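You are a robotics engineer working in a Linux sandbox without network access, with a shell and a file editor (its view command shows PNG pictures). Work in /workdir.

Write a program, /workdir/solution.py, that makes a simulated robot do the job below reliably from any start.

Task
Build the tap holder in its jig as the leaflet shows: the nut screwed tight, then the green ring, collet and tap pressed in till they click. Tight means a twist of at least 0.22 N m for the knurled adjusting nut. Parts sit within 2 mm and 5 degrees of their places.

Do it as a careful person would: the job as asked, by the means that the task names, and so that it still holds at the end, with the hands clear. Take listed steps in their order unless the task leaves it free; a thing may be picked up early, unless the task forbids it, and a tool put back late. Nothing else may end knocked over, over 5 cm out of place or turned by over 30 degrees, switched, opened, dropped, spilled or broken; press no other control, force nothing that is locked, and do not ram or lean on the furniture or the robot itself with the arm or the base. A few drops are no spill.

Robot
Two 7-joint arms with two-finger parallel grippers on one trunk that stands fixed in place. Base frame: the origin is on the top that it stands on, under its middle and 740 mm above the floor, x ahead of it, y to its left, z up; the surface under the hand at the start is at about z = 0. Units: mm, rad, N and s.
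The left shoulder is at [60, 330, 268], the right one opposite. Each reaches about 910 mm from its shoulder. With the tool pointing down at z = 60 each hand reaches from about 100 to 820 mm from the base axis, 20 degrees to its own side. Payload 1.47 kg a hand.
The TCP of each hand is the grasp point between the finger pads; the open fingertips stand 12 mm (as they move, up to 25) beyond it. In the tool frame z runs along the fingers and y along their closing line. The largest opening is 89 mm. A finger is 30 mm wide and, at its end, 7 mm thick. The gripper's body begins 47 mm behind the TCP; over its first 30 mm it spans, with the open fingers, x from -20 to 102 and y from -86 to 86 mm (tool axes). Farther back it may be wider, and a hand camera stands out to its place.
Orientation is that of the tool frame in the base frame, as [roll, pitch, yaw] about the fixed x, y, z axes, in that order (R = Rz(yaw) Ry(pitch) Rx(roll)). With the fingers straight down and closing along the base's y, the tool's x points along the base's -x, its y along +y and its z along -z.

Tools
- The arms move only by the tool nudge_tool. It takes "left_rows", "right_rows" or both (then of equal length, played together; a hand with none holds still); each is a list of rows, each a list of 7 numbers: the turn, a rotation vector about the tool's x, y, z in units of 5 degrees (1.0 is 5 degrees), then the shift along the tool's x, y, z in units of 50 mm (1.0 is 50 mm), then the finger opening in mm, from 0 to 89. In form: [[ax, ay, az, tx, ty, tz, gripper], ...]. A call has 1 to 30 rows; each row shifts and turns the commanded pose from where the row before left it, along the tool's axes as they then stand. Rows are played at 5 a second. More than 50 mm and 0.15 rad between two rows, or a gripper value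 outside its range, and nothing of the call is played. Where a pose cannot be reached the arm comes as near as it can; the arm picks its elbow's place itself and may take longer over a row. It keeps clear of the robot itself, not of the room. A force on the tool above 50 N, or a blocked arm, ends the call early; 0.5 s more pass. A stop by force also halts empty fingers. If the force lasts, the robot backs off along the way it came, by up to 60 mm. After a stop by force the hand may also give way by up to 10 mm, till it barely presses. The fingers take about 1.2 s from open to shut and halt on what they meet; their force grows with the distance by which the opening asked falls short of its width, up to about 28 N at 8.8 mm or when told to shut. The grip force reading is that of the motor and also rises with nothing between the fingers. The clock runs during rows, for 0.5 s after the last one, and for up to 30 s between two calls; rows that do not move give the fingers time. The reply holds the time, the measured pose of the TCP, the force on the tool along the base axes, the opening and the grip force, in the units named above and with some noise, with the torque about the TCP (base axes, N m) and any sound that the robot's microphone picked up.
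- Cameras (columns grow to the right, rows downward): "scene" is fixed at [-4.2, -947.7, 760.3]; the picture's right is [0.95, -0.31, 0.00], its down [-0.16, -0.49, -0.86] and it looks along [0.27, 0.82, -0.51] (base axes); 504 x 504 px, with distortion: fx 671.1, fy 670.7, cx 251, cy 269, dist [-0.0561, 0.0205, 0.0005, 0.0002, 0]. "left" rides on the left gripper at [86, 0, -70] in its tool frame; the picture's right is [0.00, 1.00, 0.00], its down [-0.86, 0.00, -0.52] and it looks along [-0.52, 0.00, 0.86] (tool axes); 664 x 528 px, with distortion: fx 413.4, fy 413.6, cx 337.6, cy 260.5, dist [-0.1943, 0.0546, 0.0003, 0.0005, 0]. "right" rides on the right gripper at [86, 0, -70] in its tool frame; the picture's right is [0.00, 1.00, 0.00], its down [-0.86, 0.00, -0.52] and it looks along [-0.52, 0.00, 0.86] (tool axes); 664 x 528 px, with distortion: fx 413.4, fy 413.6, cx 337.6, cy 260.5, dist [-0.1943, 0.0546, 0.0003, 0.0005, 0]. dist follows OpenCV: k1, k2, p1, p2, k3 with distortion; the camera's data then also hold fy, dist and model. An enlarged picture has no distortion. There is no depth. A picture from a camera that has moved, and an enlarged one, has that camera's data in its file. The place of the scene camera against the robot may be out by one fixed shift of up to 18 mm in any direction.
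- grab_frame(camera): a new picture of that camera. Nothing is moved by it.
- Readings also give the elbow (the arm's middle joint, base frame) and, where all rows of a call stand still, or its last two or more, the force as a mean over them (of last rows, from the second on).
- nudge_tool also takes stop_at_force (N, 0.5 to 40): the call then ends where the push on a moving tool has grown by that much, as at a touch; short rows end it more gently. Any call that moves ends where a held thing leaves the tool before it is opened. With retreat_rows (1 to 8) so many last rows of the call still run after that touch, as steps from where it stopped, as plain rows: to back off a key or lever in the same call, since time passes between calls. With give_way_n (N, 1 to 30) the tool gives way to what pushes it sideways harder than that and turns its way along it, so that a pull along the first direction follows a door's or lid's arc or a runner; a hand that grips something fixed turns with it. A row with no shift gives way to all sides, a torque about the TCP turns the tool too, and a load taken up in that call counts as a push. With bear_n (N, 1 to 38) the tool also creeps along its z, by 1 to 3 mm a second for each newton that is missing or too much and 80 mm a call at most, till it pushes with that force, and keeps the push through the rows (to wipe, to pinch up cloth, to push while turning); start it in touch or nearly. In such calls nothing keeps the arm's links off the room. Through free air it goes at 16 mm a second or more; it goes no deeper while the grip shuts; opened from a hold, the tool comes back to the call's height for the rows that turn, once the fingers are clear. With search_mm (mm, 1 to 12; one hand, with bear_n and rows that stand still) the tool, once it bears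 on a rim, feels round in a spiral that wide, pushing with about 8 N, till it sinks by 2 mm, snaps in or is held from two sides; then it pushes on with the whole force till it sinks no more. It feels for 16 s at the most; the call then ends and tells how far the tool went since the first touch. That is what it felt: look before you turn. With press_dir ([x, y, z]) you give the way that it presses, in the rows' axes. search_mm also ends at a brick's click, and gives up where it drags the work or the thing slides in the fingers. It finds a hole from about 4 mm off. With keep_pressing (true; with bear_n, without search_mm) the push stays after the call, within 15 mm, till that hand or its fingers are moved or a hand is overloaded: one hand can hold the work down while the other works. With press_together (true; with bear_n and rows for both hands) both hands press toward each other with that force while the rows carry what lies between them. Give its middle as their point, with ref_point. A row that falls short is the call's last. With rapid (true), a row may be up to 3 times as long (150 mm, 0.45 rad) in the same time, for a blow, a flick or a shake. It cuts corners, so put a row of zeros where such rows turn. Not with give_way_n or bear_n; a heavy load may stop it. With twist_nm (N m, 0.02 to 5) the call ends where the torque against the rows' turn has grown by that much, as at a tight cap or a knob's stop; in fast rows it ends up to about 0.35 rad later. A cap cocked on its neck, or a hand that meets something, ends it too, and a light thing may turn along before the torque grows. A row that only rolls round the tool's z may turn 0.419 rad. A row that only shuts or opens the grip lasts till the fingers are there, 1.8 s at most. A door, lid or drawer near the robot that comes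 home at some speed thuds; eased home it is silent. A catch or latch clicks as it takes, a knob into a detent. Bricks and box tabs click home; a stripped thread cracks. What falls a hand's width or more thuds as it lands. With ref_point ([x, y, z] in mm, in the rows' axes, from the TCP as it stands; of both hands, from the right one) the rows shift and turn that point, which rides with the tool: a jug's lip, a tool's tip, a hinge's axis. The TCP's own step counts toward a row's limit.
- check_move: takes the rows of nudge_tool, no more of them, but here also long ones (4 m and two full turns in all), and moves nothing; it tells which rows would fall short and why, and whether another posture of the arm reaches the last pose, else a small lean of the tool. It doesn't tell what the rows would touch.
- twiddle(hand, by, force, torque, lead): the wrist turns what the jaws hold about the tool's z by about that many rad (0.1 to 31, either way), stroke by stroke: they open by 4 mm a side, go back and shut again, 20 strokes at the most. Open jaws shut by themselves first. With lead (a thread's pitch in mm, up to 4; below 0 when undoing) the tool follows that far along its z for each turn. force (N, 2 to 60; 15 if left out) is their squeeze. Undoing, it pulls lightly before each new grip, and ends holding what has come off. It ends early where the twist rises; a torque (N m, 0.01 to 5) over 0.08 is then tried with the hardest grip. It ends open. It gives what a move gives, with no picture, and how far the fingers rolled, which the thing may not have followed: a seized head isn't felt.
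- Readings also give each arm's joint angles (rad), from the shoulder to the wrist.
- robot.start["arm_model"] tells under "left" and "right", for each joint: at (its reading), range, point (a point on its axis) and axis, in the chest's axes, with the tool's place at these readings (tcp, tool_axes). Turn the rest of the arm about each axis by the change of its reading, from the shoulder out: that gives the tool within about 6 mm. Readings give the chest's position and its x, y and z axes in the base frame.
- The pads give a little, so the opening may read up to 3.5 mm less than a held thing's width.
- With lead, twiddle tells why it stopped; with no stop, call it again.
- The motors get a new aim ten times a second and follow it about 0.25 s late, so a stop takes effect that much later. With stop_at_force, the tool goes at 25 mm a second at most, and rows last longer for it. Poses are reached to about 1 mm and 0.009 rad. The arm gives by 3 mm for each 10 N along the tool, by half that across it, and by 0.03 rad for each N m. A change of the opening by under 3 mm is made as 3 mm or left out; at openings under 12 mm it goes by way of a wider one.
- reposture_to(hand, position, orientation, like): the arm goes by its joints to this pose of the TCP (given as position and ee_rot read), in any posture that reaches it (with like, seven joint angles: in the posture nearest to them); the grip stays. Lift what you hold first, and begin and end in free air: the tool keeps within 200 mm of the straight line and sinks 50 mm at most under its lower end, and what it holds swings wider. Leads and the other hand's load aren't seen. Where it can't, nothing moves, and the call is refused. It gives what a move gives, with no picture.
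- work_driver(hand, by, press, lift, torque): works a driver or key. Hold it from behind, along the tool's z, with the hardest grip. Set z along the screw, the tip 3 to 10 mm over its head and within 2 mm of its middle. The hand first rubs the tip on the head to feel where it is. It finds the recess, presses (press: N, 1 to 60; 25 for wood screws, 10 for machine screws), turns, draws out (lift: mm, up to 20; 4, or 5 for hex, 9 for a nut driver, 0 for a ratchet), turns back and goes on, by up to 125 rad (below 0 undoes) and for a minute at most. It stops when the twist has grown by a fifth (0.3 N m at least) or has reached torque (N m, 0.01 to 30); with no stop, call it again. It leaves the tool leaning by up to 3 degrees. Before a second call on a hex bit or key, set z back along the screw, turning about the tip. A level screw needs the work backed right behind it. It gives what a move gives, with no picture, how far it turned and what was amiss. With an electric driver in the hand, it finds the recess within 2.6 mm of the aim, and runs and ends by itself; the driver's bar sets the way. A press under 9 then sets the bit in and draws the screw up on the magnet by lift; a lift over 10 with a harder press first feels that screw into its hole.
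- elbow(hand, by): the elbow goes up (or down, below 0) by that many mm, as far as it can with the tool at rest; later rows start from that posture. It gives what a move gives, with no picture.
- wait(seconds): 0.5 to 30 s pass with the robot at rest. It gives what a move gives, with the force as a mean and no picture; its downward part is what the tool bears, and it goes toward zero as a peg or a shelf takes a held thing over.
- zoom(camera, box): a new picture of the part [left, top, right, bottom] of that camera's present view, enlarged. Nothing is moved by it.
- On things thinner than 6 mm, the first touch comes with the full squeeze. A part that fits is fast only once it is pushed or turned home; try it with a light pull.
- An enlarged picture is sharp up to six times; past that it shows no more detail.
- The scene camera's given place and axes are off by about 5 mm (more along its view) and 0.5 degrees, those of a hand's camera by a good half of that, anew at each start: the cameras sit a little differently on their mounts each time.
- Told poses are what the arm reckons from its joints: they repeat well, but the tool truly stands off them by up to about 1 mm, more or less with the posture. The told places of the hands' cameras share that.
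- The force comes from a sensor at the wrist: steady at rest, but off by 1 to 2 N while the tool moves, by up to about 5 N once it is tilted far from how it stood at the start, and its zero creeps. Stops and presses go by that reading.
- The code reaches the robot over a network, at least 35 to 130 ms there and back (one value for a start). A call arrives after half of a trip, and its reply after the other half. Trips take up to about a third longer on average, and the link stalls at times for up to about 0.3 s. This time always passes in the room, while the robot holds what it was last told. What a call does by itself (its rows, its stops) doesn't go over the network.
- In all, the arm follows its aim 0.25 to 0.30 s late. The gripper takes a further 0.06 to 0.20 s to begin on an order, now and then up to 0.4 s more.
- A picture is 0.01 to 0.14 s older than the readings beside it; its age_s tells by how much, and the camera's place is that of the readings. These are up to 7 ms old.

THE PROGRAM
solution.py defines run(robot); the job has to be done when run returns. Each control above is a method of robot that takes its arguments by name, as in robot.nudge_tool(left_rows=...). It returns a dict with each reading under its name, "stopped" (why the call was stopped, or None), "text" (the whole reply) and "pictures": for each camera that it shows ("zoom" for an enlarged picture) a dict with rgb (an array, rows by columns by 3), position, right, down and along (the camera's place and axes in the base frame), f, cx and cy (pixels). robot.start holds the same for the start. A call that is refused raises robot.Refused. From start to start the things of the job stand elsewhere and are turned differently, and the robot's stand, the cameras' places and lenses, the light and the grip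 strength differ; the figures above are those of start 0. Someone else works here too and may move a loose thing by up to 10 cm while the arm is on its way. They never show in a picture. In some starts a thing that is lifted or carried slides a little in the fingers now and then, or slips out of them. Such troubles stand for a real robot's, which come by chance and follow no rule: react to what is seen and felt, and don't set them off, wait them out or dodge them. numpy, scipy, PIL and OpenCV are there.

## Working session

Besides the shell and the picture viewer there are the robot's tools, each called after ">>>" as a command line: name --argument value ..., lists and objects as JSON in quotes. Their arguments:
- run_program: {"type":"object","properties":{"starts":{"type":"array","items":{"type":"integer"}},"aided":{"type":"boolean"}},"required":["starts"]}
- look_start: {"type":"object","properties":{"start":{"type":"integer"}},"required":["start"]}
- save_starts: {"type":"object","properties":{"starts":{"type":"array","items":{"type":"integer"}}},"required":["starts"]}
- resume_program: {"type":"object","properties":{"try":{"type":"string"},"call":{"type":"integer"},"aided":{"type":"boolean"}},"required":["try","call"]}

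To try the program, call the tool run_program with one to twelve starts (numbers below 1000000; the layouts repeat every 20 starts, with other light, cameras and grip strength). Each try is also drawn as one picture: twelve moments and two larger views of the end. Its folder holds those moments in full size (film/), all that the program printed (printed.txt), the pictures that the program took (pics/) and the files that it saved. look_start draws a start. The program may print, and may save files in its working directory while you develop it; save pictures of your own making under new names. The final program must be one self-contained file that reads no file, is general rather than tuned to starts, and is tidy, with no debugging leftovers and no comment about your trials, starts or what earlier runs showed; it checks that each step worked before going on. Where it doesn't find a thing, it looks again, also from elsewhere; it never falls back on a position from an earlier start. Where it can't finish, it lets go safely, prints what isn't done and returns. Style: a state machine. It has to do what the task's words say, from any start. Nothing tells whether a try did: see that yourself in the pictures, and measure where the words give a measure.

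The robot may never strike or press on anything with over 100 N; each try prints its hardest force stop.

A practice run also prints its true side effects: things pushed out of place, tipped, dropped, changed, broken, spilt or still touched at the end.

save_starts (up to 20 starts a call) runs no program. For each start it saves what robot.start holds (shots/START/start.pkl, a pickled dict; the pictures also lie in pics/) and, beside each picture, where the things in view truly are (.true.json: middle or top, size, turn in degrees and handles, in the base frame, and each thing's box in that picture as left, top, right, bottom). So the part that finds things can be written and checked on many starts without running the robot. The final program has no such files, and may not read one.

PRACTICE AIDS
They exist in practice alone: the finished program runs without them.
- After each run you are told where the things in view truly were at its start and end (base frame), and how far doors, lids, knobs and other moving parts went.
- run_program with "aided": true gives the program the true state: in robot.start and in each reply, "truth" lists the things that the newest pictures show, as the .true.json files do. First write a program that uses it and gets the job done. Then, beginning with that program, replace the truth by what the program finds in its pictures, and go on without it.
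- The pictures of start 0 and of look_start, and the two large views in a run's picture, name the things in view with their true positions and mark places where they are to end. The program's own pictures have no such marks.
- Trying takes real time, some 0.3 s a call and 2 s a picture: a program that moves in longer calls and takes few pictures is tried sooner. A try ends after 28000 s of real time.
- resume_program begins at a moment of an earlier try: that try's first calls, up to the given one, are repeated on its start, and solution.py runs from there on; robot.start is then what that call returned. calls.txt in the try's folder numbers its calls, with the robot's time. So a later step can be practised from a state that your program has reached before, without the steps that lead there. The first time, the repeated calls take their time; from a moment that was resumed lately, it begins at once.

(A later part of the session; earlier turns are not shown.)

```bash
cd /workdir; ls runs | tail -12; ls runs/045_start167; tail -30 runs/045_start167/log.txt; tail -5 runs/045_start167/printed.txt; tail -5 runs/045_start167/calls.txt; dmesg 2>/dev/null | tail -5; free -m
```

```text
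043_start224
043_start227
043_start232
044_start224
045_start115
045_start119
045_start167
045_start174
045_start177
045_start205
045_start224
045_start234
calls.txt
film
film.png
log.txt
pics
printed.txt
solution.py
    #38 84s r nudge n2 [248.6   0.9 199.4] r[ -0.  -19.8   0.1] w88.8 F [-0.1  0.1 -0.4] Tz -0.02 q7 -1.8   
    #39 89s r repos n0 [352.9  -9.4 200.4] r[  0.    0.1 119.8] w88.8 F [-0.4 -0.1  0.3] Tz 0.0 q7 1.8   
    #41 90s r nudge n3 [352.2  -9.2 116.1] r[ -0.    0.1 119.9] w88.8 F [ 0.  -0.1  0.2] Tz 0.0 q7 1.9   
    look 10 right
    #43 97s r nudge n3 [352.2  -9.8 199.8] r[ -0.1   0.  119.9] w88.8 F [-0.1  0.2 -0.1] Tz -0.01 q7 1.8   
    #44 101s r repos n0 [ 149.2 -680.   400.4] r[ -0.1   0.1 135. ] w88.8 F [-0.1 -0.1 -0.2] Tz -0.01 q7 -0.4   
    #45 105s l repos n0 [510.3   1.1 250.3] r[  -0.   -11.8 -179.9] w88.8 F [ 0.1 -0.4 -0.5] Tz 0.0 q7 0.6   
    look 11 left
    #47 108s l repos n0 [355.4  -9.5 200.1] r[ -0.2  -0.1 120.1] w88.8 F [ 0.  -0.3 -0.3] Tz 0.01 q7 -0.2   
    #49 109s l nudge n3 [355.4 -10.6 116.2] r[ -0.1  -0.1 120.1] w88.8 F [ 0.3 -0.4 -0.2] Tz 0.01 q7 -0.1   
    look 12 left
    #51 111s l nudge n3 [355.1  -9.8 199.8] r[ -0.2   0.  120.1] w88.8 F [-0.1 -0.3 -0.2] Tz 0.0 q7 -0.2   
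    #52 114s l repos n0 [369.9  -0.1 200.1] r[-0.1 20.  -0.2] w88.8 F [-0.1 -0.4 -0.4] Tz 0.0 q7 -2.5   
    #54 116s l nudge n3 [369.5   0.3 113.4] r[-0.  20.2 -0.1] w88.8 F [ 0.3 -0.2 -0.1] Tz 0.02 q7 -2.5   
    look 13 left
    #56 118s l nudge n3 [369.7   0.3 200.2] r[-0.1 19.9 -0.1] w88.8 F [-0.1 -0.6 -0.2] Tz -0.01 q7 -2.5   
    #57 119s l repos n0 [251.6   0.5 200.3] r[  0.1 -20.1   0.1] w88.8 F [ 0.  -0.4 -0.3] Tz 0.02 q7 -1.8   
    #59 120s l nudge n2 [252.    0.1 150. ] r[  0.2 -20.    0.1] w88.8 F [-0.1 -0.4  0.1] Tz 0.02 q7 -1.7   
    look 14 left
    #61 122s l nudge n2 [251.4   0.7 199.8] r[  0.1 -19.9   0.1] w88.8 F [-0.3 -0.2 -0.4] Tz 0.02 q7 -1.8   
    #62 124s l repos n0 [333.8 -26.9 199.7] r[  0.  -12.1  60. ] w88.8 F [-0.4 -0.6 -0.6] Tz 0.01 q7 -1.0   
    #64 125s l nudge n3 [333.8 -26.3 111. ] r[  0.1 -12.1  60.1] w88.8 F [ 0.1 -0.6 -0.1] Tz 0.02 q7 -1.0   
    look 15 left
    find_furniture 
        size791 [  0.   0. 350.] ax[0. 0. 1.] (0.00 0.00) yaw 0.0
        size420 [631.6  79.2 133.3] ax[0. 0. 1.] (0.82 0.76) yaw -85.7
        size120 [349.    0.9  23. ] ax[0. 0. 1.] (0.00 0.00) yaw -0.1
        size230 [216.4 149.5  12.5] ax[0. 0. 1.] (0.60 0.69) yaw -84.1
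        size230 [ 291.9 -239.6   15.8] ax[0. 0. 1.] (0.70 0.80) yaw -100.4 t0.8
== TAKE_STOCK holder body call 65 clock 125 tries 1 real 299 cpu 56
61 121.9 s nudge_tool
62 123.6 s reposture_to
63 123.7 s check_move
64 125.0 s nudge_tool
65 125.0 s zoom
               total        used        free      shared  buff/cache   available
Mem:            3984         304        3630          13         269        3680
Swap:              0           0           0
```

```bash
cd /workdir; wc -l src/*; cat src/00_head* src/10_geometry* src/20_things*
```

```text
   14 src/00_head.py
  228 src/10_geometry.py
  104 src/20_things.py
  348 src/30_vision.py
  243 src/40_arm.py
  160 src/50_bench.py
  245 src/55_planner.py
  521 src/60_job.py
 1863 total
"""Builds the tap holder in its jig. Lengths are in mm, angles in rad, forces in N."""

from copy import copy
from dataclasses import dataclass
from enum import Enum, auto
from functools import cache
from itertools import islice

import cv2
import numpy as np
from scipy.optimize import least_squares
from scipy.spatial import KDTree
from scipy.spatial.transform import Rotation

# ---------------------------------------------------------------- geometry

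X, Y, Z = np.eye(3)
deg = np.radians


def unit(v):
    v = np.asarray(v, float)
    return v / np.maximum(np.linalg.norm(v, axis=-1, keepdims=True), 1e-12)


def turn(axis, angle):
    return Rotation.from_rotvec(np.multiply.outer(angle, axis)).as_matrix()


def frame(R=np.eye(3), p=(0, 0, 0)):
    T = np.zeros(np.shape(p)[:-1] + (4, 4))
    T[..., :3, :3], T[..., :3, 3], T[..., 3, 3] = R, p, 1
    return T


def flat(x, y, z=0.0, yaw=0.0):
    """The pose of a thing that stands level."""
    return frame(turn(Z, yaw), (x, y, z))


def shifted(T, by):
    return frame(T[:3, :3], T[:3, 3] + by)


def raised(T, height):
    return shifted(T, Z * max(height - T[2, 3], 0))


def about(origin, R):
    """A rotation round a point."""
    return frame(R, origin - R @ origin)


def apply(T, p):
    return np.einsum("...ij,...j->...i", T[..., :3, :3], p) + T[..., :3, 3]


def wrap(angle, period=2 * np.pi):
    return (angle + period / 2) % period - period / 2


def heading(v):
    return np.arctan2(v[1], v[0])


def level(angle):
    return np.array([np.cos(angle), np.sin(angle), 0.0])


def angle_between(u, v):
    return np.arccos(np.clip(unit(u) @ unit(v), -1, 1))


def swing(u, v):
    """The shortest rotation that takes direction u to direction v."""
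    return turn(unit(np.cross(u, v)), angle_between(u, v))


def rotation_between(A, B):
    """The rotation vector, in A's axes, that takes pose A's axes to pose B's."""
    return Rotation.from_matrix(A[:3, :3].T @ B[:3, :3]).as_rotvec()


def angle_from(A, B):
    return np.linalg.norm(rotation_between(A, B))


def between(A, B, step, sweep):
    """Poses on the straight way from A to B, at most `step` and `sweep` apart; B is the last."""
    spin, shift = rotation_between(A, B), B[:3, 3] - A[:3, 3]
    count = int(np.ceil(max(np.linalg.norm(shift) / step, np.linalg.norm(spin) / sweep, 0.5)))
    shares = np.arange(1, count + 1) / count
    return list(frame(A[:3, :3] @ turn(spin, shares), A[:3, 3] + np.outer(shares, shift)))


def grid(*axes):
    return np.stack([g.ravel() for g in np.meshgrid(*axes, indexing="ij")], -1)


def span(low, high, step):
    return np.linspace(low, high, int(np.ceil((high - low) / step)) + 1)


def segment(a, b, step):
    """Points along a straight edge, and their tangents."""
    count = max(int(np.linalg.norm(b - a) / step), 1)
    return a + np.outer((np.arange(count) + 0.5) / count, b - a), np.tile(unit(b - a), (count, 1))


def some(count, *arrays):
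    """At most `count` rows of the arrays, spread evenly."""
    keep = np.random.default_rng(0).permutation(len(arrays[0]))[:count]
    return [a[keep] for a in arrays]


class Turned:
    """A solid of revolution round an upright axis; its profile of (r, z) rises on the outside."""

    def __init__(self, colour, profile, at=(0, 0)):
        self.colour, self.profile, self.at = colour, np.array(profile, float), np.array([*at, 0.0])
        self.low = self.profile[:, 1].min() - 1
        corners = (self.profile - (0, self.low)) * 10
        table = np.zeros((int(corners[:, 1].max()) + 10, int(corners[:, 0].max()) + 10), np.uint8)
        cv2.fillPoly(table, [corners.round().astype(np.int32)], 1)
        self.table = cv2.erode(table, np.ones((3, 3), np.uint8)).astype(bool)

    def contains(self, p):
        r = np.hypot(p[..., 0] - self.at[0], p[..., 1] - self.at[1])
        rows, columns = self.table.shape
        row = np.clip((p[..., 2] - self.low) * 10 + 0.5, 0, rows - 1).astype(int)
        return self.table[row, np.minimum(r * 10 + 0.5, columns - 1).astype(int)]

    def circle(self, r, z, step):
        a = span(0, 2 * np.pi, step / max(r, 0.1))[1:]
        return self.at + np.c_[r * np.cos(a), r * np.sin(a), z + 0 * a], np.c_[-np.sin(a), np.cos(a), 0 * a]

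    def edges(self, eye, step):
        """The rims, and the sides as they show from the eye."""
        away, bearing = np.hypot(*(eye - self.at)[:2]), heading(eye - self.at)
        for (r, z), (r2, z2) in zip(self.profile, np.roll(self.profile, -1, 0)):
            if r > 0:
                yield self.circle(r, z, step)
            if r == r2 and 0 < r < away and z2 > z + 2:
                for side in (1, -1):
                    foot = self.at + r * level(bearing + side * np.arccos(r / away))
                    yield segment(foot + z * Z, foot + z2 * Z, step)

    def surface(self, step, rims=True):
        for a, b in zip(self.profile, np.roll(self.profile, -1, 0)):
            for r, z in np.vstack([segment(a, b, step)[0]] + [a] * rims):
                yield self.circle(r, z, step)[0]


class Box:
    """A block along the axes of `at`; `blunt` mm of its upright corners are rounded off."""

    def __init__(self, colour, x, y, z, blunt=0.0, at=np.eye(4)):
        self.low, self.high = np.sort([x, y, z]).T.astype(float)
        self.colour, self.blunt, self.at = colour, blunt, at

    def outside(self, p):
        p = (p - self.at[:3, 3]) @ self.at[:3, :3]
        return np.maximum(self.low - p, p - self.high)

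    def contains(self, p):
        return self.outside(p).max(-1) < -0.15

    def corners(self):
        return apply(self.at, grid(*zip(self.low, self.high)))

    def edges(self, eye, step):
        corners = self.corners()
        for i in range(8):
            for bit in (4, 2) if self.blunt else (4, 2, 1):
                if not i & bit:
                    a, b = corners[i], corners[i | bit]
                    yield segment(a + unit(b - a) * self.blunt, b - unit(b - a) * self.blunt, step)

    def surface(self, step, rims=True):
        p = grid(*(span(a, b, step) for a, b in zip(self.low, self.high)))
        faces = ((p == self.low) | (p == self.high)).sum(1)
        yield apply(self.at, p[faces >= 1 if rims else faces == 1])


class Shape:
    """A rigid thing made of solids; its true edges stray from theirs by about `rough`."""

    def __init__(self, *solids, rough=0.16):
        self.solids, self.rough = solids, rough
        low, high = self.cloud(10.0).min(0), self.cloud(10.0).max(0)
        self.height, self.size, self.middle = high[2], max(high - low), Z * high[2] / 2
        self.stoutness = min(2 * (high - low)[0] / high[2], 1)
        self.round = all(isinstance(s, Turned) and not s.at.any() for s in solids)

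    @cache
    def cloud(self, step):
        return np.vstack([p for solid in self.solids for p in solid.surface(step)])

    @cache
    def core(self):
        """Points spread through the inside."""
        cloud = self.cloud(10.0)
        points = np.random.default_rng(0).uniform(cloud.min(0), cloud.max(0), (600, 3))
        return points[self.contains(points)]

    def contains(self, points):
        return np.any([solid.contains(points) for solid in self.solids], 0)

    def hides(self, points, eye):
        """Whether the shape stands between each point and the eye."""
        steps = np.cumsum(np.linspace(0.3, max(self.size / 40, 2), 70))
        return self.contains(points[:, None] + unit(eye - points)[:, None] * steps[:, None]).any(1)

    def edges(self, eye, count):
        """Points and tangents of the edges that show from the eye."""
        step = self.size * 6 / count
        edges = (edge for solid in self.solids for edge in solid.edges(eye, step))
        points, tangents = map(np.vstack, zip(*edges))
        seen = ~self.hides(points, eye)
        return some(count, points[seen], tangents[seen])

    def patches(self, eye, count):
        """Points of the faces that show from the eye, and their colours."""
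        faces = [(p, s.colour) for s in self.solids for p in s.surface(self.size / 20, rims=False)]
        points, colours = some(count * 8, np.vstack([p for p, _ in faces]),
                               np.concatenate([np.full(len(p), colour) for p, colour in faces]))
        seen = ~self.hides(points, eye)
        return points[seen][:count], colours[seen][:count]

    @cache
    def marks(self, bearing, slope, distance):
        """A few edges and patches, as they show from an eye that stands so from the middle."""
        eye = self.middle + distance * (np.cos(slope) * level(bearing) + np.sin(slope) * Z)
        return *self.edges(eye, 56), *self.patches(eye, 16)


def rod(colour, radius, low, high, at=(0, 0)):
    return Turned(colour, [(0, low), (radius, low), (radius, high), (0, high)], at)


def tube(colour, outer, inner, low, high, at=(0, 0)):
    return Turned(colour, [(inner, low), (outer, low), (outer, high), (inner, high)], at)


# ---------------------------------------------------------------- the things of the job

MAT, PALE, STEEL, SHINY, DARK, COPPER, GOLD, RED, BLUE, GREEN = range(10)


@dataclass(frozen=True)
class Grip:
    """A stretch of a part's axis where it may be gripped, and its width there."""
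    low: float
    high: float
    width: float

    @property
    def middle(self):
        return Z * (self.low + self.high) / 2


@dataclass(frozen=True)
class Kind:
    """A sort of part. Its own z is its axis, from the end that goes in first."""
    name: str
    shape: Shape
    colour: int         # that marks it out
    mark: float         # where along its axis it has that colour
    grips: tuple        # the first is the one to fit it by; another serves to get it out of a tight spot
    leans: tuple        # the angles from upright, in degrees, at which it may lie about

    @property
    def width(self):
        return self.grips[0].width

    @property
    def is_ring(self):
        return self.shape.height < self.width / 2


def ring(name, colour, outer, top, chamfer=0.0, bottom=0.0, rough=0.16):
    inner, c = 11.95, chamfer
    corners = [(inner + c, bottom), (outer - c, bottom), (outer, bottom + c), (outer, top - c),
               (outer - c, top), (inner + c, top), (inner, top - c), (inner, bottom + c)]
    shape = Shape(Turned(colour, corners if c else corners[::2]), rough=rough)
    return Kind(name, shape, colour, top / 2, (Grip(0, top + bottom, 2 * outer),), (0, 14, 28, 42, 58, 74, 90))


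FRICTION_DISC = ring("friction disc", COPPER, 22.0, 3.9, chamfer=0.5)
DRIVE_RING = ring("drive ring", SHINY, 24.4, 9.1, rough=0.45)
PRESSURE_PLATE = ring("pressure plate", GOLD, 23.45, 4.9, chamfer=0.55)
WAVE_SPRING = ring("wave spring", BLUE, 21.0, 4.1, bottom=1.2, rough=0.3)
SLIP_WASHER = ring("slip washer", RED, 21.95, 2.9, chamfer=0.5)
NUT = ring("adjusting nut", DARK, 21.97, 12.0, rough=0.2)
GREEN_RING = ring("green ring", GREEN, 17.5, 9.8, chamfer=0.55)
BODY = Kind("holder body", Shape(
    Turned(SHINY, [(0, 0), (13.3, 0), (15.6, 1.9), (15.6, 31.2), (0, 31.2)]),
    Turned(DARK, [(0, 31.2), (24.4, 31.2), (24.4, 37.4), (23.8, 38), (0, 38)]),
    Turned(SHINY, [(0, 38), (11.65, 38), (11.65, 93.6), (10.4, 96), (8.9, 96), (8, 93.4), (8, 76), (0, 76)])),
    DARK, 35, (Grip(41, 93, 23.3), Grip(2, 30, 31.2)), (0, 16, 60, 74, 90, 103, 180))
COLLET = Kind("collet", Shape(
    Turned(SHINY, [(0, 0), (6.3, 0), (7.68, 2), (7.68, 17), (0, 17)]),
    Turned(SHINY, [(0, 17), (11, 17), (11, 28.5), (10.5, 29), (5.8, 29), (4.7, 27.9), (4.7, 17.5), (0, 17.5)])),
    SHINY, 16, (Grip(17, 29, 22.0), Grip(2, 16, 15.4)), (0, 25, 55, 77, 90, 115, 180))
TAP = Kind("tap", Shape(
    rod(SHINY, 4.5, 0, 57.9), Turned(GOLD, [(0, 57.9), (5.85, 57.9), (5.85, 83), (4.85, 85), (0, 85)])),
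    GOLD, 71, (Grip(58, 83, 11.7), Grip(15, 55, 9.0)), (0, 75, 89, 104))
PLAINEST_FIRST = [BODY, SLIP_WASHER, WAVE_SPRING, GREEN_RING, FRICTION_DISC, PRESSURE_PLATE, TAP, NUT, DRIVE_RING,
                  COLLET]
KIND_OF = {kind.shape: kind for kind in PLAINEST_FIRST}

SHAFT_END = Shape(Turned(SHINY, [(0, 70), (11.65, 70), *BODY.shape.solids[2].profile[2:]]))
JIG = Shape(
    Box(STEEL, (-45, 45), (-60, 60), (0, 9), blunt=5), Box(STEEL, (-44, 44), (-59, 59), (1, 10), blunt=5),
    Turned(STEEL, [(15.9, 10), (30, 10), (30, 37.4), (29.4, 38), (17.3, 38), (15.9, 36.6)]),
    *(rod(DARK, 5.35, 9, 10.2, (34 * x, 49 * y)) for x, y in grid((1, -1), (1, -1))),
    *(Box(DARK, (5.5 * x, 14.35 * x), (17.25 * y, 25.95 * y), (38, 46)) for x, y in grid((1, -1), (1, -1))))


@dataclass(frozen=True)
class Board:
    """A board's shape, bare and with its parts on it, and the places made for these."""
    bare: Shape
    full: Shape
    stations: list


def board(stations, *fixtures):
    pedestal = [(0, 10), (17, 10), (17, 20), (10.3, 20), (10.3, 25), (0, 25)]
    rings = [(kind, place[:2]) for kind, place in stations if kind.is_ring]
    solids = [Box(PALE, (-115, 115), (-75, 75), (0, 10), blunt=8), *fixtures]
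    solids += [Turned(STEEL, pedestal, at) for _, at in rings]
    stock = [Turned(kind.colour, kind.shape.solids[0].profile + (0, 20), at) for kind, at in rings]
    return Board(Shape(*solids), Shape(*solids, *stock), stations)


BOARDS = [
    board([(FRICTION_DISC, (-76, -38, 20)), (FRICTION_DISC, (-76, 38, 20)), (DRIVE_RING, (0, -38, 20)),
           (WAVE_SPRING, (0, 38, 20)), (SLIP_WASHER, (76, 38, 20))], tube(STEEL, 21.3, 17.7, 10, 20.7, (76, -38))),
    board([(NUT, (-76, -38, 20)), (PRESSURE_PLATE, (0, -38, 20)), (WAVE_SPRING, (76, -38, 20)), (TAP, (76, 38, 10))],
          rod(STEEL, 10.5, 10, 15, (-76, 38)), tube(STEEL, 13, 8.6, 10, 25, (0, 38)),
          tube(STEEL, 11, 5.6, 10, 31.5, (76, 38)))]
LEAFLET = Shape(Box(PALE, (-210, 210), (0, 301), (-11, 0), at=frame(turn(X, deg(60.2)), (0, -97.3, 5.5))),
                Box(PALE, (-210, 210), (0, 260), (0, 12), at=frame(turn(X, deg(100)), (0, 96, 0))), rough=1.5)
# The robot's fixed parts, with the room that it keeps round its arms' columns.
TRUNK = Shape(rod(PALE, 55, 0, 700), *(rod(PALE, 66, 0, 320, (60, y)) for y in (330, -330)))
```

```bash
cd /workdir; cat src/30_vision*
```

```text
# ---------------------------------------------------------------- seeing

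LENS = frame(np.array([[0, 1, 0], [-0.8563, 0, -0.5165], [-0.5165, 0, 0.8563]]).T, (86, 0, -70))

# Tints as log(red / green) and log(blue / green), taken from grey.
TINTS = {MAT: (-0.24, -0.10), COPPER: (0.38, -0.27), GOLD: (0.22, -0.71), RED: (1.05, -0.07),
         BLUE: (-0.47, 0.54), GREEN: (-0.74, -0.43)}


def tint_and_light(rgb):
    c = np.log(np.asarray(rgb, np.float32) + 6)
    return c[..., ::2] - c[..., 1:2], c.mean(-1)


def ramp(x, zero, one):
    return np.clip((x - zero) / (one - zero), 0, 1)


def gradients(rgb):
    """The edge strength of each pixel, and the same as a complex number at twice the edge's angle."""
    image = cv2.GaussianBlur(np.sqrt(rgb.astype(np.float32) / 255), (0, 0), 0.6)
    slope = (cv2.Sobel(image, -1, 1, 0) + 1j * cv2.Sobel(image, -1, 0, 1)) / 8
    return (abs(slope) ** 2).sum(-1), -(slope ** 2).sum(-1)


class Camera:
    """A hand's camera: its lens, how it truly sits on its mount, and its colour cast."""

    def __init__(self, picture):
        self.f, self.centre = picture["f"], np.array([picture["cx"], picture["cy"]])
        self.size, self.barrel = np.array(picture["rgb"].shape[1::-1]), picture["dist"][0]
        self.mount = np.eye(4)
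        tint, light = tint_and_light(cv2.blur(picture["rgb"], (5, 5)))
        on_mat = tint.mean(-1) < -0.11
        self.grey, self.light = np.median(tint[on_mat], 0) - TINTS[MAT], np.median(light[on_mat])

    def box(self, tool, target, radius):
        if target is None:
            return [0, 0, *self.size.tolist()]
        p = apply(np.linalg.inv(tool @ LENS @ self.mount), target)
        u = p[:2] / p[2]
        half = np.minimum(self.f * radius / p[2] * self.size / self.size[1], self.size / 2)
        middle = np.clip(self.centre + self.f * u * (1 + self.barrel * min(u @ u, 0.6)), half, self.size - half)
        return np.r_[middle - half, middle + half].round().astype(int).tolist()

    def colours(self, rgb):
        """How well each pixel goes with each colour, from 0 to 1."""
        tint, light = tint_and_light(rgb)
        tint, maps = tint - self.grey, {}
        for colour, pure in TINTS.items():
            strength = np.clip(tint @ pure / np.dot(pure, pure), 0.75, 1.3 if colour == MAT else 1.7)
            miss = np.linalg.norm(tint - strength[..., None] * pure, axis=-1)
            maps[colour] = ramp(miss / (0.05 + 0.16 * np.linalg.norm(pure)), 1.6, 0.8)
        on_mat = maps[MAT] > 0.9
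        light = light - (np.median(light[on_mat]) if on_mat.mean() > 0.1 else self.light)
        grey = ramp(np.linalg.norm(tint, axis=-1), 0.28, 0.16) * (1 - maps[MAT])
        maps[PALE] = grey * ramp(light, 0.2, 0.45)
        maps[STEEL] = grey * ramp(light, -1.2, -0.7) * (1 - 0.7 * maps[PALE])
        maps[SHINY] = grey
        maps[DARK] = ramp(light, -0.3, -0.8) * ramp(np.linalg.norm(tint, axis=-1), 0.4, 0.25) * (1 - maps[MAT])
        return np.float32([maps[colour] for colour in sorted(maps)])


class View:
    """One picture from a hand, and what it tells about shapes in given poses."""

    def __init__(self, picture, camera, tool, opening):
        axes = np.array([picture["right"], picture["down"], picture["along"]]).T
        self.told = frame(Rotation.from_matrix(axes).as_matrix(), picture["position"])
        self.camera, self.tool, self.opening, self.rgb = camera, tool, opening, picture["rgb"]
        self.f, self.centre = picture["f"], np.array([picture["cx"], picture["cy"]])
        self.size = np.array(self.rgb.shape[1::-1])
        strength, edge = gradients(self.rgb)
        self.edge = np.dstack([edge.real, edge.imag]).astype(np.float32)
        self.faint = max(12 * np.median(strength), 4e-5)
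        self.fingers = np.zeros(self.rgb.shape[:2], np.float32)
        for block in fingers(opening + 2, opening - 1)[:6]:
            cv2.fillConvexPoly(self.fingers, self.outline(apply(tool, block.corners())), 1)
        self.colours_count = self.edges_count = 1 - self.fingers
        self.streaks_count, self.scaled = False, {}

    @property
    def pose(self):
        return self.told @ self.camera.mount

    @property
    def eye(self):
        return self.pose[:3, 3]

    def project(self, points):
        p = (points - self.eye) @ self.pose[:3, :3]
        return p[..., :2] / np.maximum(p[..., 2:], 5) * self.f + self.centre

    def outline(self, points):
        return cv2.convexHull(self.project(points).clip(-3000, 3000).astype(np.int32))

    def apart_from(self, things, colour):
        """This view, less what could be taken for a part of the colour. On a low flat top of such a colour,
        the colour counts only where there are edges."""
        known, rims, tops = np.zeros((3, *self.fingers.shape), np.float32)
        for thing in things:
            band = 3 + int((2 + 0.02 * thing.shape.size) * self.f / np.linalg.norm(thing.centre - self.eye))
            for solid in thing.shape.solids:
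                if colour in (solid.colour, SHINY) or thing.shape in (LEAFLET, TRUNK):
                    points = apply(thing.pose, np.vstack(list(solid.surface(12.0))))
                    outline, low = self.outline(points), points[:, 2].max() < 10.1
                    cv2.fillConvexPoly(tops if low else known, outline, 1)
                    cv2.polylines(rims if low else known, [outline], True, 1, band)
        view = copy(self)
        view.edges_count, view.scaled = self.edges_count * (1 - known) * (1 - rims), {}
        busy = cv2.GaussianBlur(np.linalg.norm(self.edge, axis=-1) * view.edges_count, (0, 0), 5)
        view.colours_count = self.colours_count * (1 - known) * np.where(tops + rims, ramp(busy, 2e-4, 1.2e-3), 1)
        return view

    def with_streaks(self):
        """This view, with polished steel told by its streaks; close up, it mirrors the mat as much as it is grey."""
        view = copy(self)
        view.streaks_count, view.scaled = True, {}
        return view

    def bearings(self, points, tangents):
        """The directions of edges in the picture, as complex numbers."""
        return unit(self.project(points + 0.01 * tangents) - self.project(points)) @ (1, 1j)

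    def shows(self, points, screens=()):
        """Whether each point is in the picture, and neither behind a finger nor behind one of the screens."""
        pixel = self.project(points)
        column, row = pixel.clip(0, self.size - 1).astype(int).T
        past_fingers = (abs(apply(np.linalg.inv(self.tool), points)[:, 1]) < self.opening / 2 + 0.3) | (
            self.fingers[row, column] == 0)
        shown = ((pixel > 3) & (pixel < self.size - 4)).all(1) & past_fingers
        for thing in screens:
            shown[shown] = ~thing.hides(points[shown], self.eye)
        return shown

    def maps(self, grain, place):
        """The picture's scale, edge directions and colours, coarse enough for errors of `grain` at the place."""
        depth = max((place - self.eye) @ self.pose[:3, 2], 50)
        level_of_detail = min(round(3 * np.log2(2.5 / grain * depth / self.f)), 0)
        if level_of_detail not in self.scaled:
            scale = 2 ** (level_of_detail / 3)
            rgb = cv2.resize(self.rgb, None, fx=scale, fy=scale, interpolation=cv2.INTER_AREA)
            colours_count, edges_count = (cv2.resize(mask, rgb.shape[1::-1], interpolation=cv2.INTER_NEAREST)
                                          for mask in (self.colours_count, self.edges_count))
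            colours, (strength, edge) = self.camera.colours(rgb), gradients(rgb)
            if self.streaks_count:
                busy = ramp(cv2.GaussianBlur(strength, (0, 0), 2), 2e-4, 1.5e-3)
                colours[SHINY] = np.maximum(0.4 * colours[SHINY], busy * (0.7 + 0.3 * colours[SHINY]))
            strength, real, imag = (cv2.GaussianBlur(a, (0, 0), 1.0) for a in (strength, edge.real, edge.imag))
            directions = np.float32([real, imag] / (strength + 1.2e-4))
            layers = np.vstack([colours * colours_count, directions * edges_count])
            self.scaled[level_of_detail] = scale, np.pad(layers, ((0, 0), (1, 1), (1, 1)))
        return self.scaled[level_of_detail]

    def sampler(self, places, offsets, grain):
        """A function that reads layers of the maps at each offset from each place."""
        scale, layers = self.maps(grain, places.mean(0))
        rows, columns = layers.shape[1:]
        lens = self.pose[:3, :3] @ np.array([[self.f * scale, 0, 0], [0, self.f * scale, 0],
                                             [*(self.centre + 0.5) * scale + 1, 1]])
        a, b = np.float32((places - self.eye) @ lens).T, np.float32(offsets @ lens).T
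        near = 1 / np.maximum(a[2, :, None] + b[2], 5)
        column = ((a[0, :, None] + b[0]) * near).clip(0, columns - 1).astype(np.int32)
        row = ((a[1, :, None] + b[1]) * near).clip(0, rows - 1).astype(np.int32)
        at = row * columns + column
        return lambda layer, which: layers.take(at[:, which] + np.int32(layer) * (rows * columns))

    def score(self, shape, attitude, places, grain):
        """How well the picture goes with the shape in this attitude at each of the places."""
        place, R = places.mean(0), attitude[:3, :3]
        eye = (self.eye - place - attitude[:3, 3]) @ R - shape.middle
        bearing = heading(eye) if shape.round else round(heading(eye) * 3) / 3
        marks = shape.marks(0 if shape.round else bearing, round(np.arcsin(unit(eye)[2]) * 12) / 12,
                            1.5 ** round(np.log(np.linalg.norm(eye)) / np.log(1.5)))
        if shape.round:
            R = R @ turn(Z, bearing)
        points, tangents, patches, colours = marks
        offsets, count = np.vstack([points, patches]) @ R.T + attitude[:3, 3], len(points)
        doubled = self.bearings(place + offsets[:count], tangents @ R.T) ** 2 / count
        read = self.sampler(places, offsets, grain)
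        edges = read(-2, slice(count)) @ doubled.real + read(-1, slice(count)) @ doubled.imag
        return edges + 0.4 * read(colours, slice(count, None)).mean(1)

    def tinted(self, colour, places, radius):
        """The share of the picture round each place that has this colour."""
        around = grid(*[np.linspace(-radius, radius, 7)] * 2, [0])
        return self.sampler(places, around, 2.5)(colour, slice(None)).mean(1)

    def match(self, points, tangents, reach):
        """Looks across each edge of a shape for edges in the picture. Gives, in mm at the point: the
        direction across, the distances to the best few edges, their strengths, and a pixel's size."""
        pixel, across = self.project(points), self.bearings(points, tangents) * 1j
        grain = (points - self.eye) @ self.pose[:3, 2] / self.f
        steps = span(-1, 1, 0.5 / (reach / grain.mean() + 2.5)) * (reach / grain.mean() + 2.5)
        path = (pixel @ (1, 1j))[:, None] + across[:, None] * steps
        edge = cv2.remap(self.edge, np.float32(path.real), np.float32(path.imag), cv2.INTER_CUBIC) @ (1, 1j)
        along = np.maximum((edge * -across[:, None].conj() ** 2).real, 0)
        power = along ** 3 / (abs(edge) ** 2 + 1e-18)
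        before, here, after = power[:, :-2], power[:, 1:-1], power[:, 2:]
        peaks = np.where((here >= before) & (here > after), here / (here + self.faint), 0)
        exact = steps[1:-1] + (steps[1] - steps[0]) * np.clip(
            (after - before) / (4 * here - 2 * before - 2 * after + 1e-12), -0.5, 0.5)
        best = np.argsort(-peaks * np.exp(-(steps[1:-1] / steps[-1]) ** 2), 1)[:, :6]
        normal = np.c_[across.real, across.imag]
        inward = np.c_[normal, -(normal * (pixel - self.centre)).sum(1) / self.f] @ self.pose[:3, :3].T
        return inward, np.take_along_axis(exact, best, 1) * grain[:, None], np.take_along_axis(peaks, best, 1), grain


@dataclass(eq=False)
class Thing:
    """A shape in a pose, and how well the pictures went with that."""
    shape: Shape
    pose: np.ndarray
    outline: float = 0.0
    colour: float = 0.0

    @property
    def quality(self):
        return lead_over_chance(self) + 0.4 * self.colour

    @property
    def centre(self):
        return apply(self.pose, self.shape.middle)

    @property
    def axis(self):
        return self.pose[:3, 2]

    def cloud(self, step):
        return apply(self.pose, self.shape.cloud(step))

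    def hides(self, points, eye):
        own = np.linalg.inv(self.pose)
        return self.shape.hides(apply(own, points), apply(own, eye))


def search(views, shape, attitudes, places, grain):
    """For each attitude and each cell of the places, the pose that goes best with the views, after its score."""
    if not len(places):
        return
    cell = 0.3 * min(np.linalg.norm(view.eye - places.mean(0)) for view in views)
    cells = np.unique(((places - places.min(0)) // cell) @ (1, 100, 10000), return_inverse=True)[1]
    for spots in (places[cells == i] for i in range(cells.max() + 1)):
        shown = np.array([view.shows(spots + attitudes[0][:3, 3]) for view in views])
        for attitude in attitudes if shown.any() else ():
            score = sum(view.score(shape, attitude, spots, grain) * s for view, s in zip(views, shown) if s.any())
            score = score / (shown.sum(0) + 0.3)
            yield score.max(), shifted(attitude, spots[score.argmax()])


def best_few(shape, scored, count):
    """The poses with the best scores, of those that differ from each other."""
    poses, probes = [], np.array([[0, 0, 0], [0, 0, shape.size], [shape.size / 2 * (not shape.round), 0, 0]])
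    for _, pose in sorted(scored, key=lambda s: -s[0])[:400]:
        if all(abs(apply(pose, probes) - apply(other, probes)).max() > shape.size * 0.3 for other in poses):
            poses.append(pose)
    return poses[:count]


def showing(views, place):
    return [view for view in views if view.shows(place[None])[0]]


def nudged(origin, axes, change):
    return shifted(about(origin, turn(axes @ change[3:], 1.0)), axes @ change[:3])


def align(views, shape, pose, spread, reach, axes=np.eye(3), pivot=None, screens=()):
    """Fits the shape's edges to those in the views. `spread` tells how far the pose may be out, in three
    shifts along the axes and three turns round the pivot, which is a point of the shape or else its middle."""
    thing, total = Thing(shape, pose), np.zeros(6)
    for stage in (1.0, 0.6, 0.3):
        parts, outlines = [], []
        origin = thing.centre if pivot is None else apply(thing.pose, pivot)
        for view in views:
            points, tangents = shape.edges(apply(np.linalg.inv(thing.pose), view.eye), 300)
            worth = np.where(abs(tangents[:, 2]) > 0.9, shape.stoutness, 1)
            points, tangents = apply(thing.pose, points), tangents @ thing.pose[:3, :3].T
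            shown = view.shows(points, screens)
            outlines.append(max(worth[shown].sum(), 0.6 * worth.sum()))
            if shown.sum() > 10:
                inward, gaps, strengths, grain = view.match(points[shown], tangents[shown], reach * stage)
                levers = np.c_[inward @ axes, np.cross(points[shown] - origin, inward) @ axes]
                fine = np.maximum(0.7 * grain, shape.rough + 0.09 * (len(views) > 1))
                parts.append((levers * spread, gaps, strengths, fine, worth[shown]))
        if not parts:
            return thing
        rows, gaps, strengths, fine, worth = map(np.concatenate, zip(*parts))
        change = np.zeros(6)
        for share in np.linspace(0.6, 0.25 if stage > 0.5 else 0.0, 6):
            width = np.maximum(reach * stage * share, fine)
            pull = strengths * np.exp(-0.5 * ((gaps - (rows @ change)[:, None]) / width[:, None]) ** 2)
            weight = pull.sum(1) / (pull.sum(1) + 0.25) / width ** 2 / 4
            wanted = (pull * gaps).sum(1) / (pull.sum(1) + 1e-9)
            change = np.linalg.solve(rows.T @ (rows * weight[:, None]) + np.eye(6),
                                     rows.T @ (weight * wanted) - total)
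        total += change
        pull = strengths * np.exp(-0.5 * ((gaps - (rows @ change)[:, None]) / (1.5 * fine[:, None])) ** 2)
        thing = Thing(shape, nudged(origin, axes, change * spread) @ thing.pose,
                      pull.max(1) @ worth / sum(outlines))
    thing.colour = np.mean([colour_share(view, thing, screens) for view in views])
    return thing


def colour_share(view, thing, screens):
    """How well the thing's faces have their colours in the view."""
    points, colours = thing.shape.patches(apply(np.linalg.inv(thing.pose), view.eye), 80)
    points = apply(thing.pose, points)
    shown = view.shows(points, screens)
    if not shown.any():
        return 0.0
    place = thing.centre[None]
    return view.sampler(place, points[shown] - place, 1.0)(colours[shown], slice(None)).mean()


def lead_over_chance(thing):
    """How much more of a thing's outline shows than chance would give; bare steel is easily mistaken."""
    steel = {TAP.shape: 0.36, COLLET.shape: 0.52, DRIVE_RING.shape: 0.33 + 0.27 * ramp(abs(thing.axis[2]), 0.99, 0.8)}
    return thing.outline - steel.get(thing.shape, 0.42)


def is_sure(thing):
    return thing is not None and lead_over_chance(thing) > 0 and thing.colour > (0.2 if thing.outline > 0.55 else 0.35)


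def fit_mount(views, thing):
    """Sets the camera's mount so that its views agree on where a level thing stands; gives the thing."""
    probes, seen = some(12, thing.shape.cloud(10.0))[0], {}
    for view in views:
        fit = align([view], thing.shape, thing.pose, [8, 8, 4, 0.01, 0.01, 0.05], 12)
        fit = align([view], thing.shape, fit.pose, [2, 2, 3, 0.01, 0.01, 0.02], 3)
        if is_sure(fit):
            seen[view] = view.project(apply(fit.pose, probes))
    if len(seen) < 4:
        return None

    def placed(change):
        views[0].camera.mount = nudged(np.zeros(3), np.eye(3), change[:6] * np.repeat([2.5, 0.005], 3))
        return Thing(thing.shape, thing.pose @ flat(*change[6:8], 0, change[8]))

    def misfit(change):
        points = apply(placed(change).pose, probes)
        return np.r_[change[:6], np.ravel([(view.project(points) - pixels) / view.f / 0.006
                                           for view, pixels in seen.items()])]

    return placed(least_squares(misfit, np.zeros(9), loss="soft_l1").x)
```

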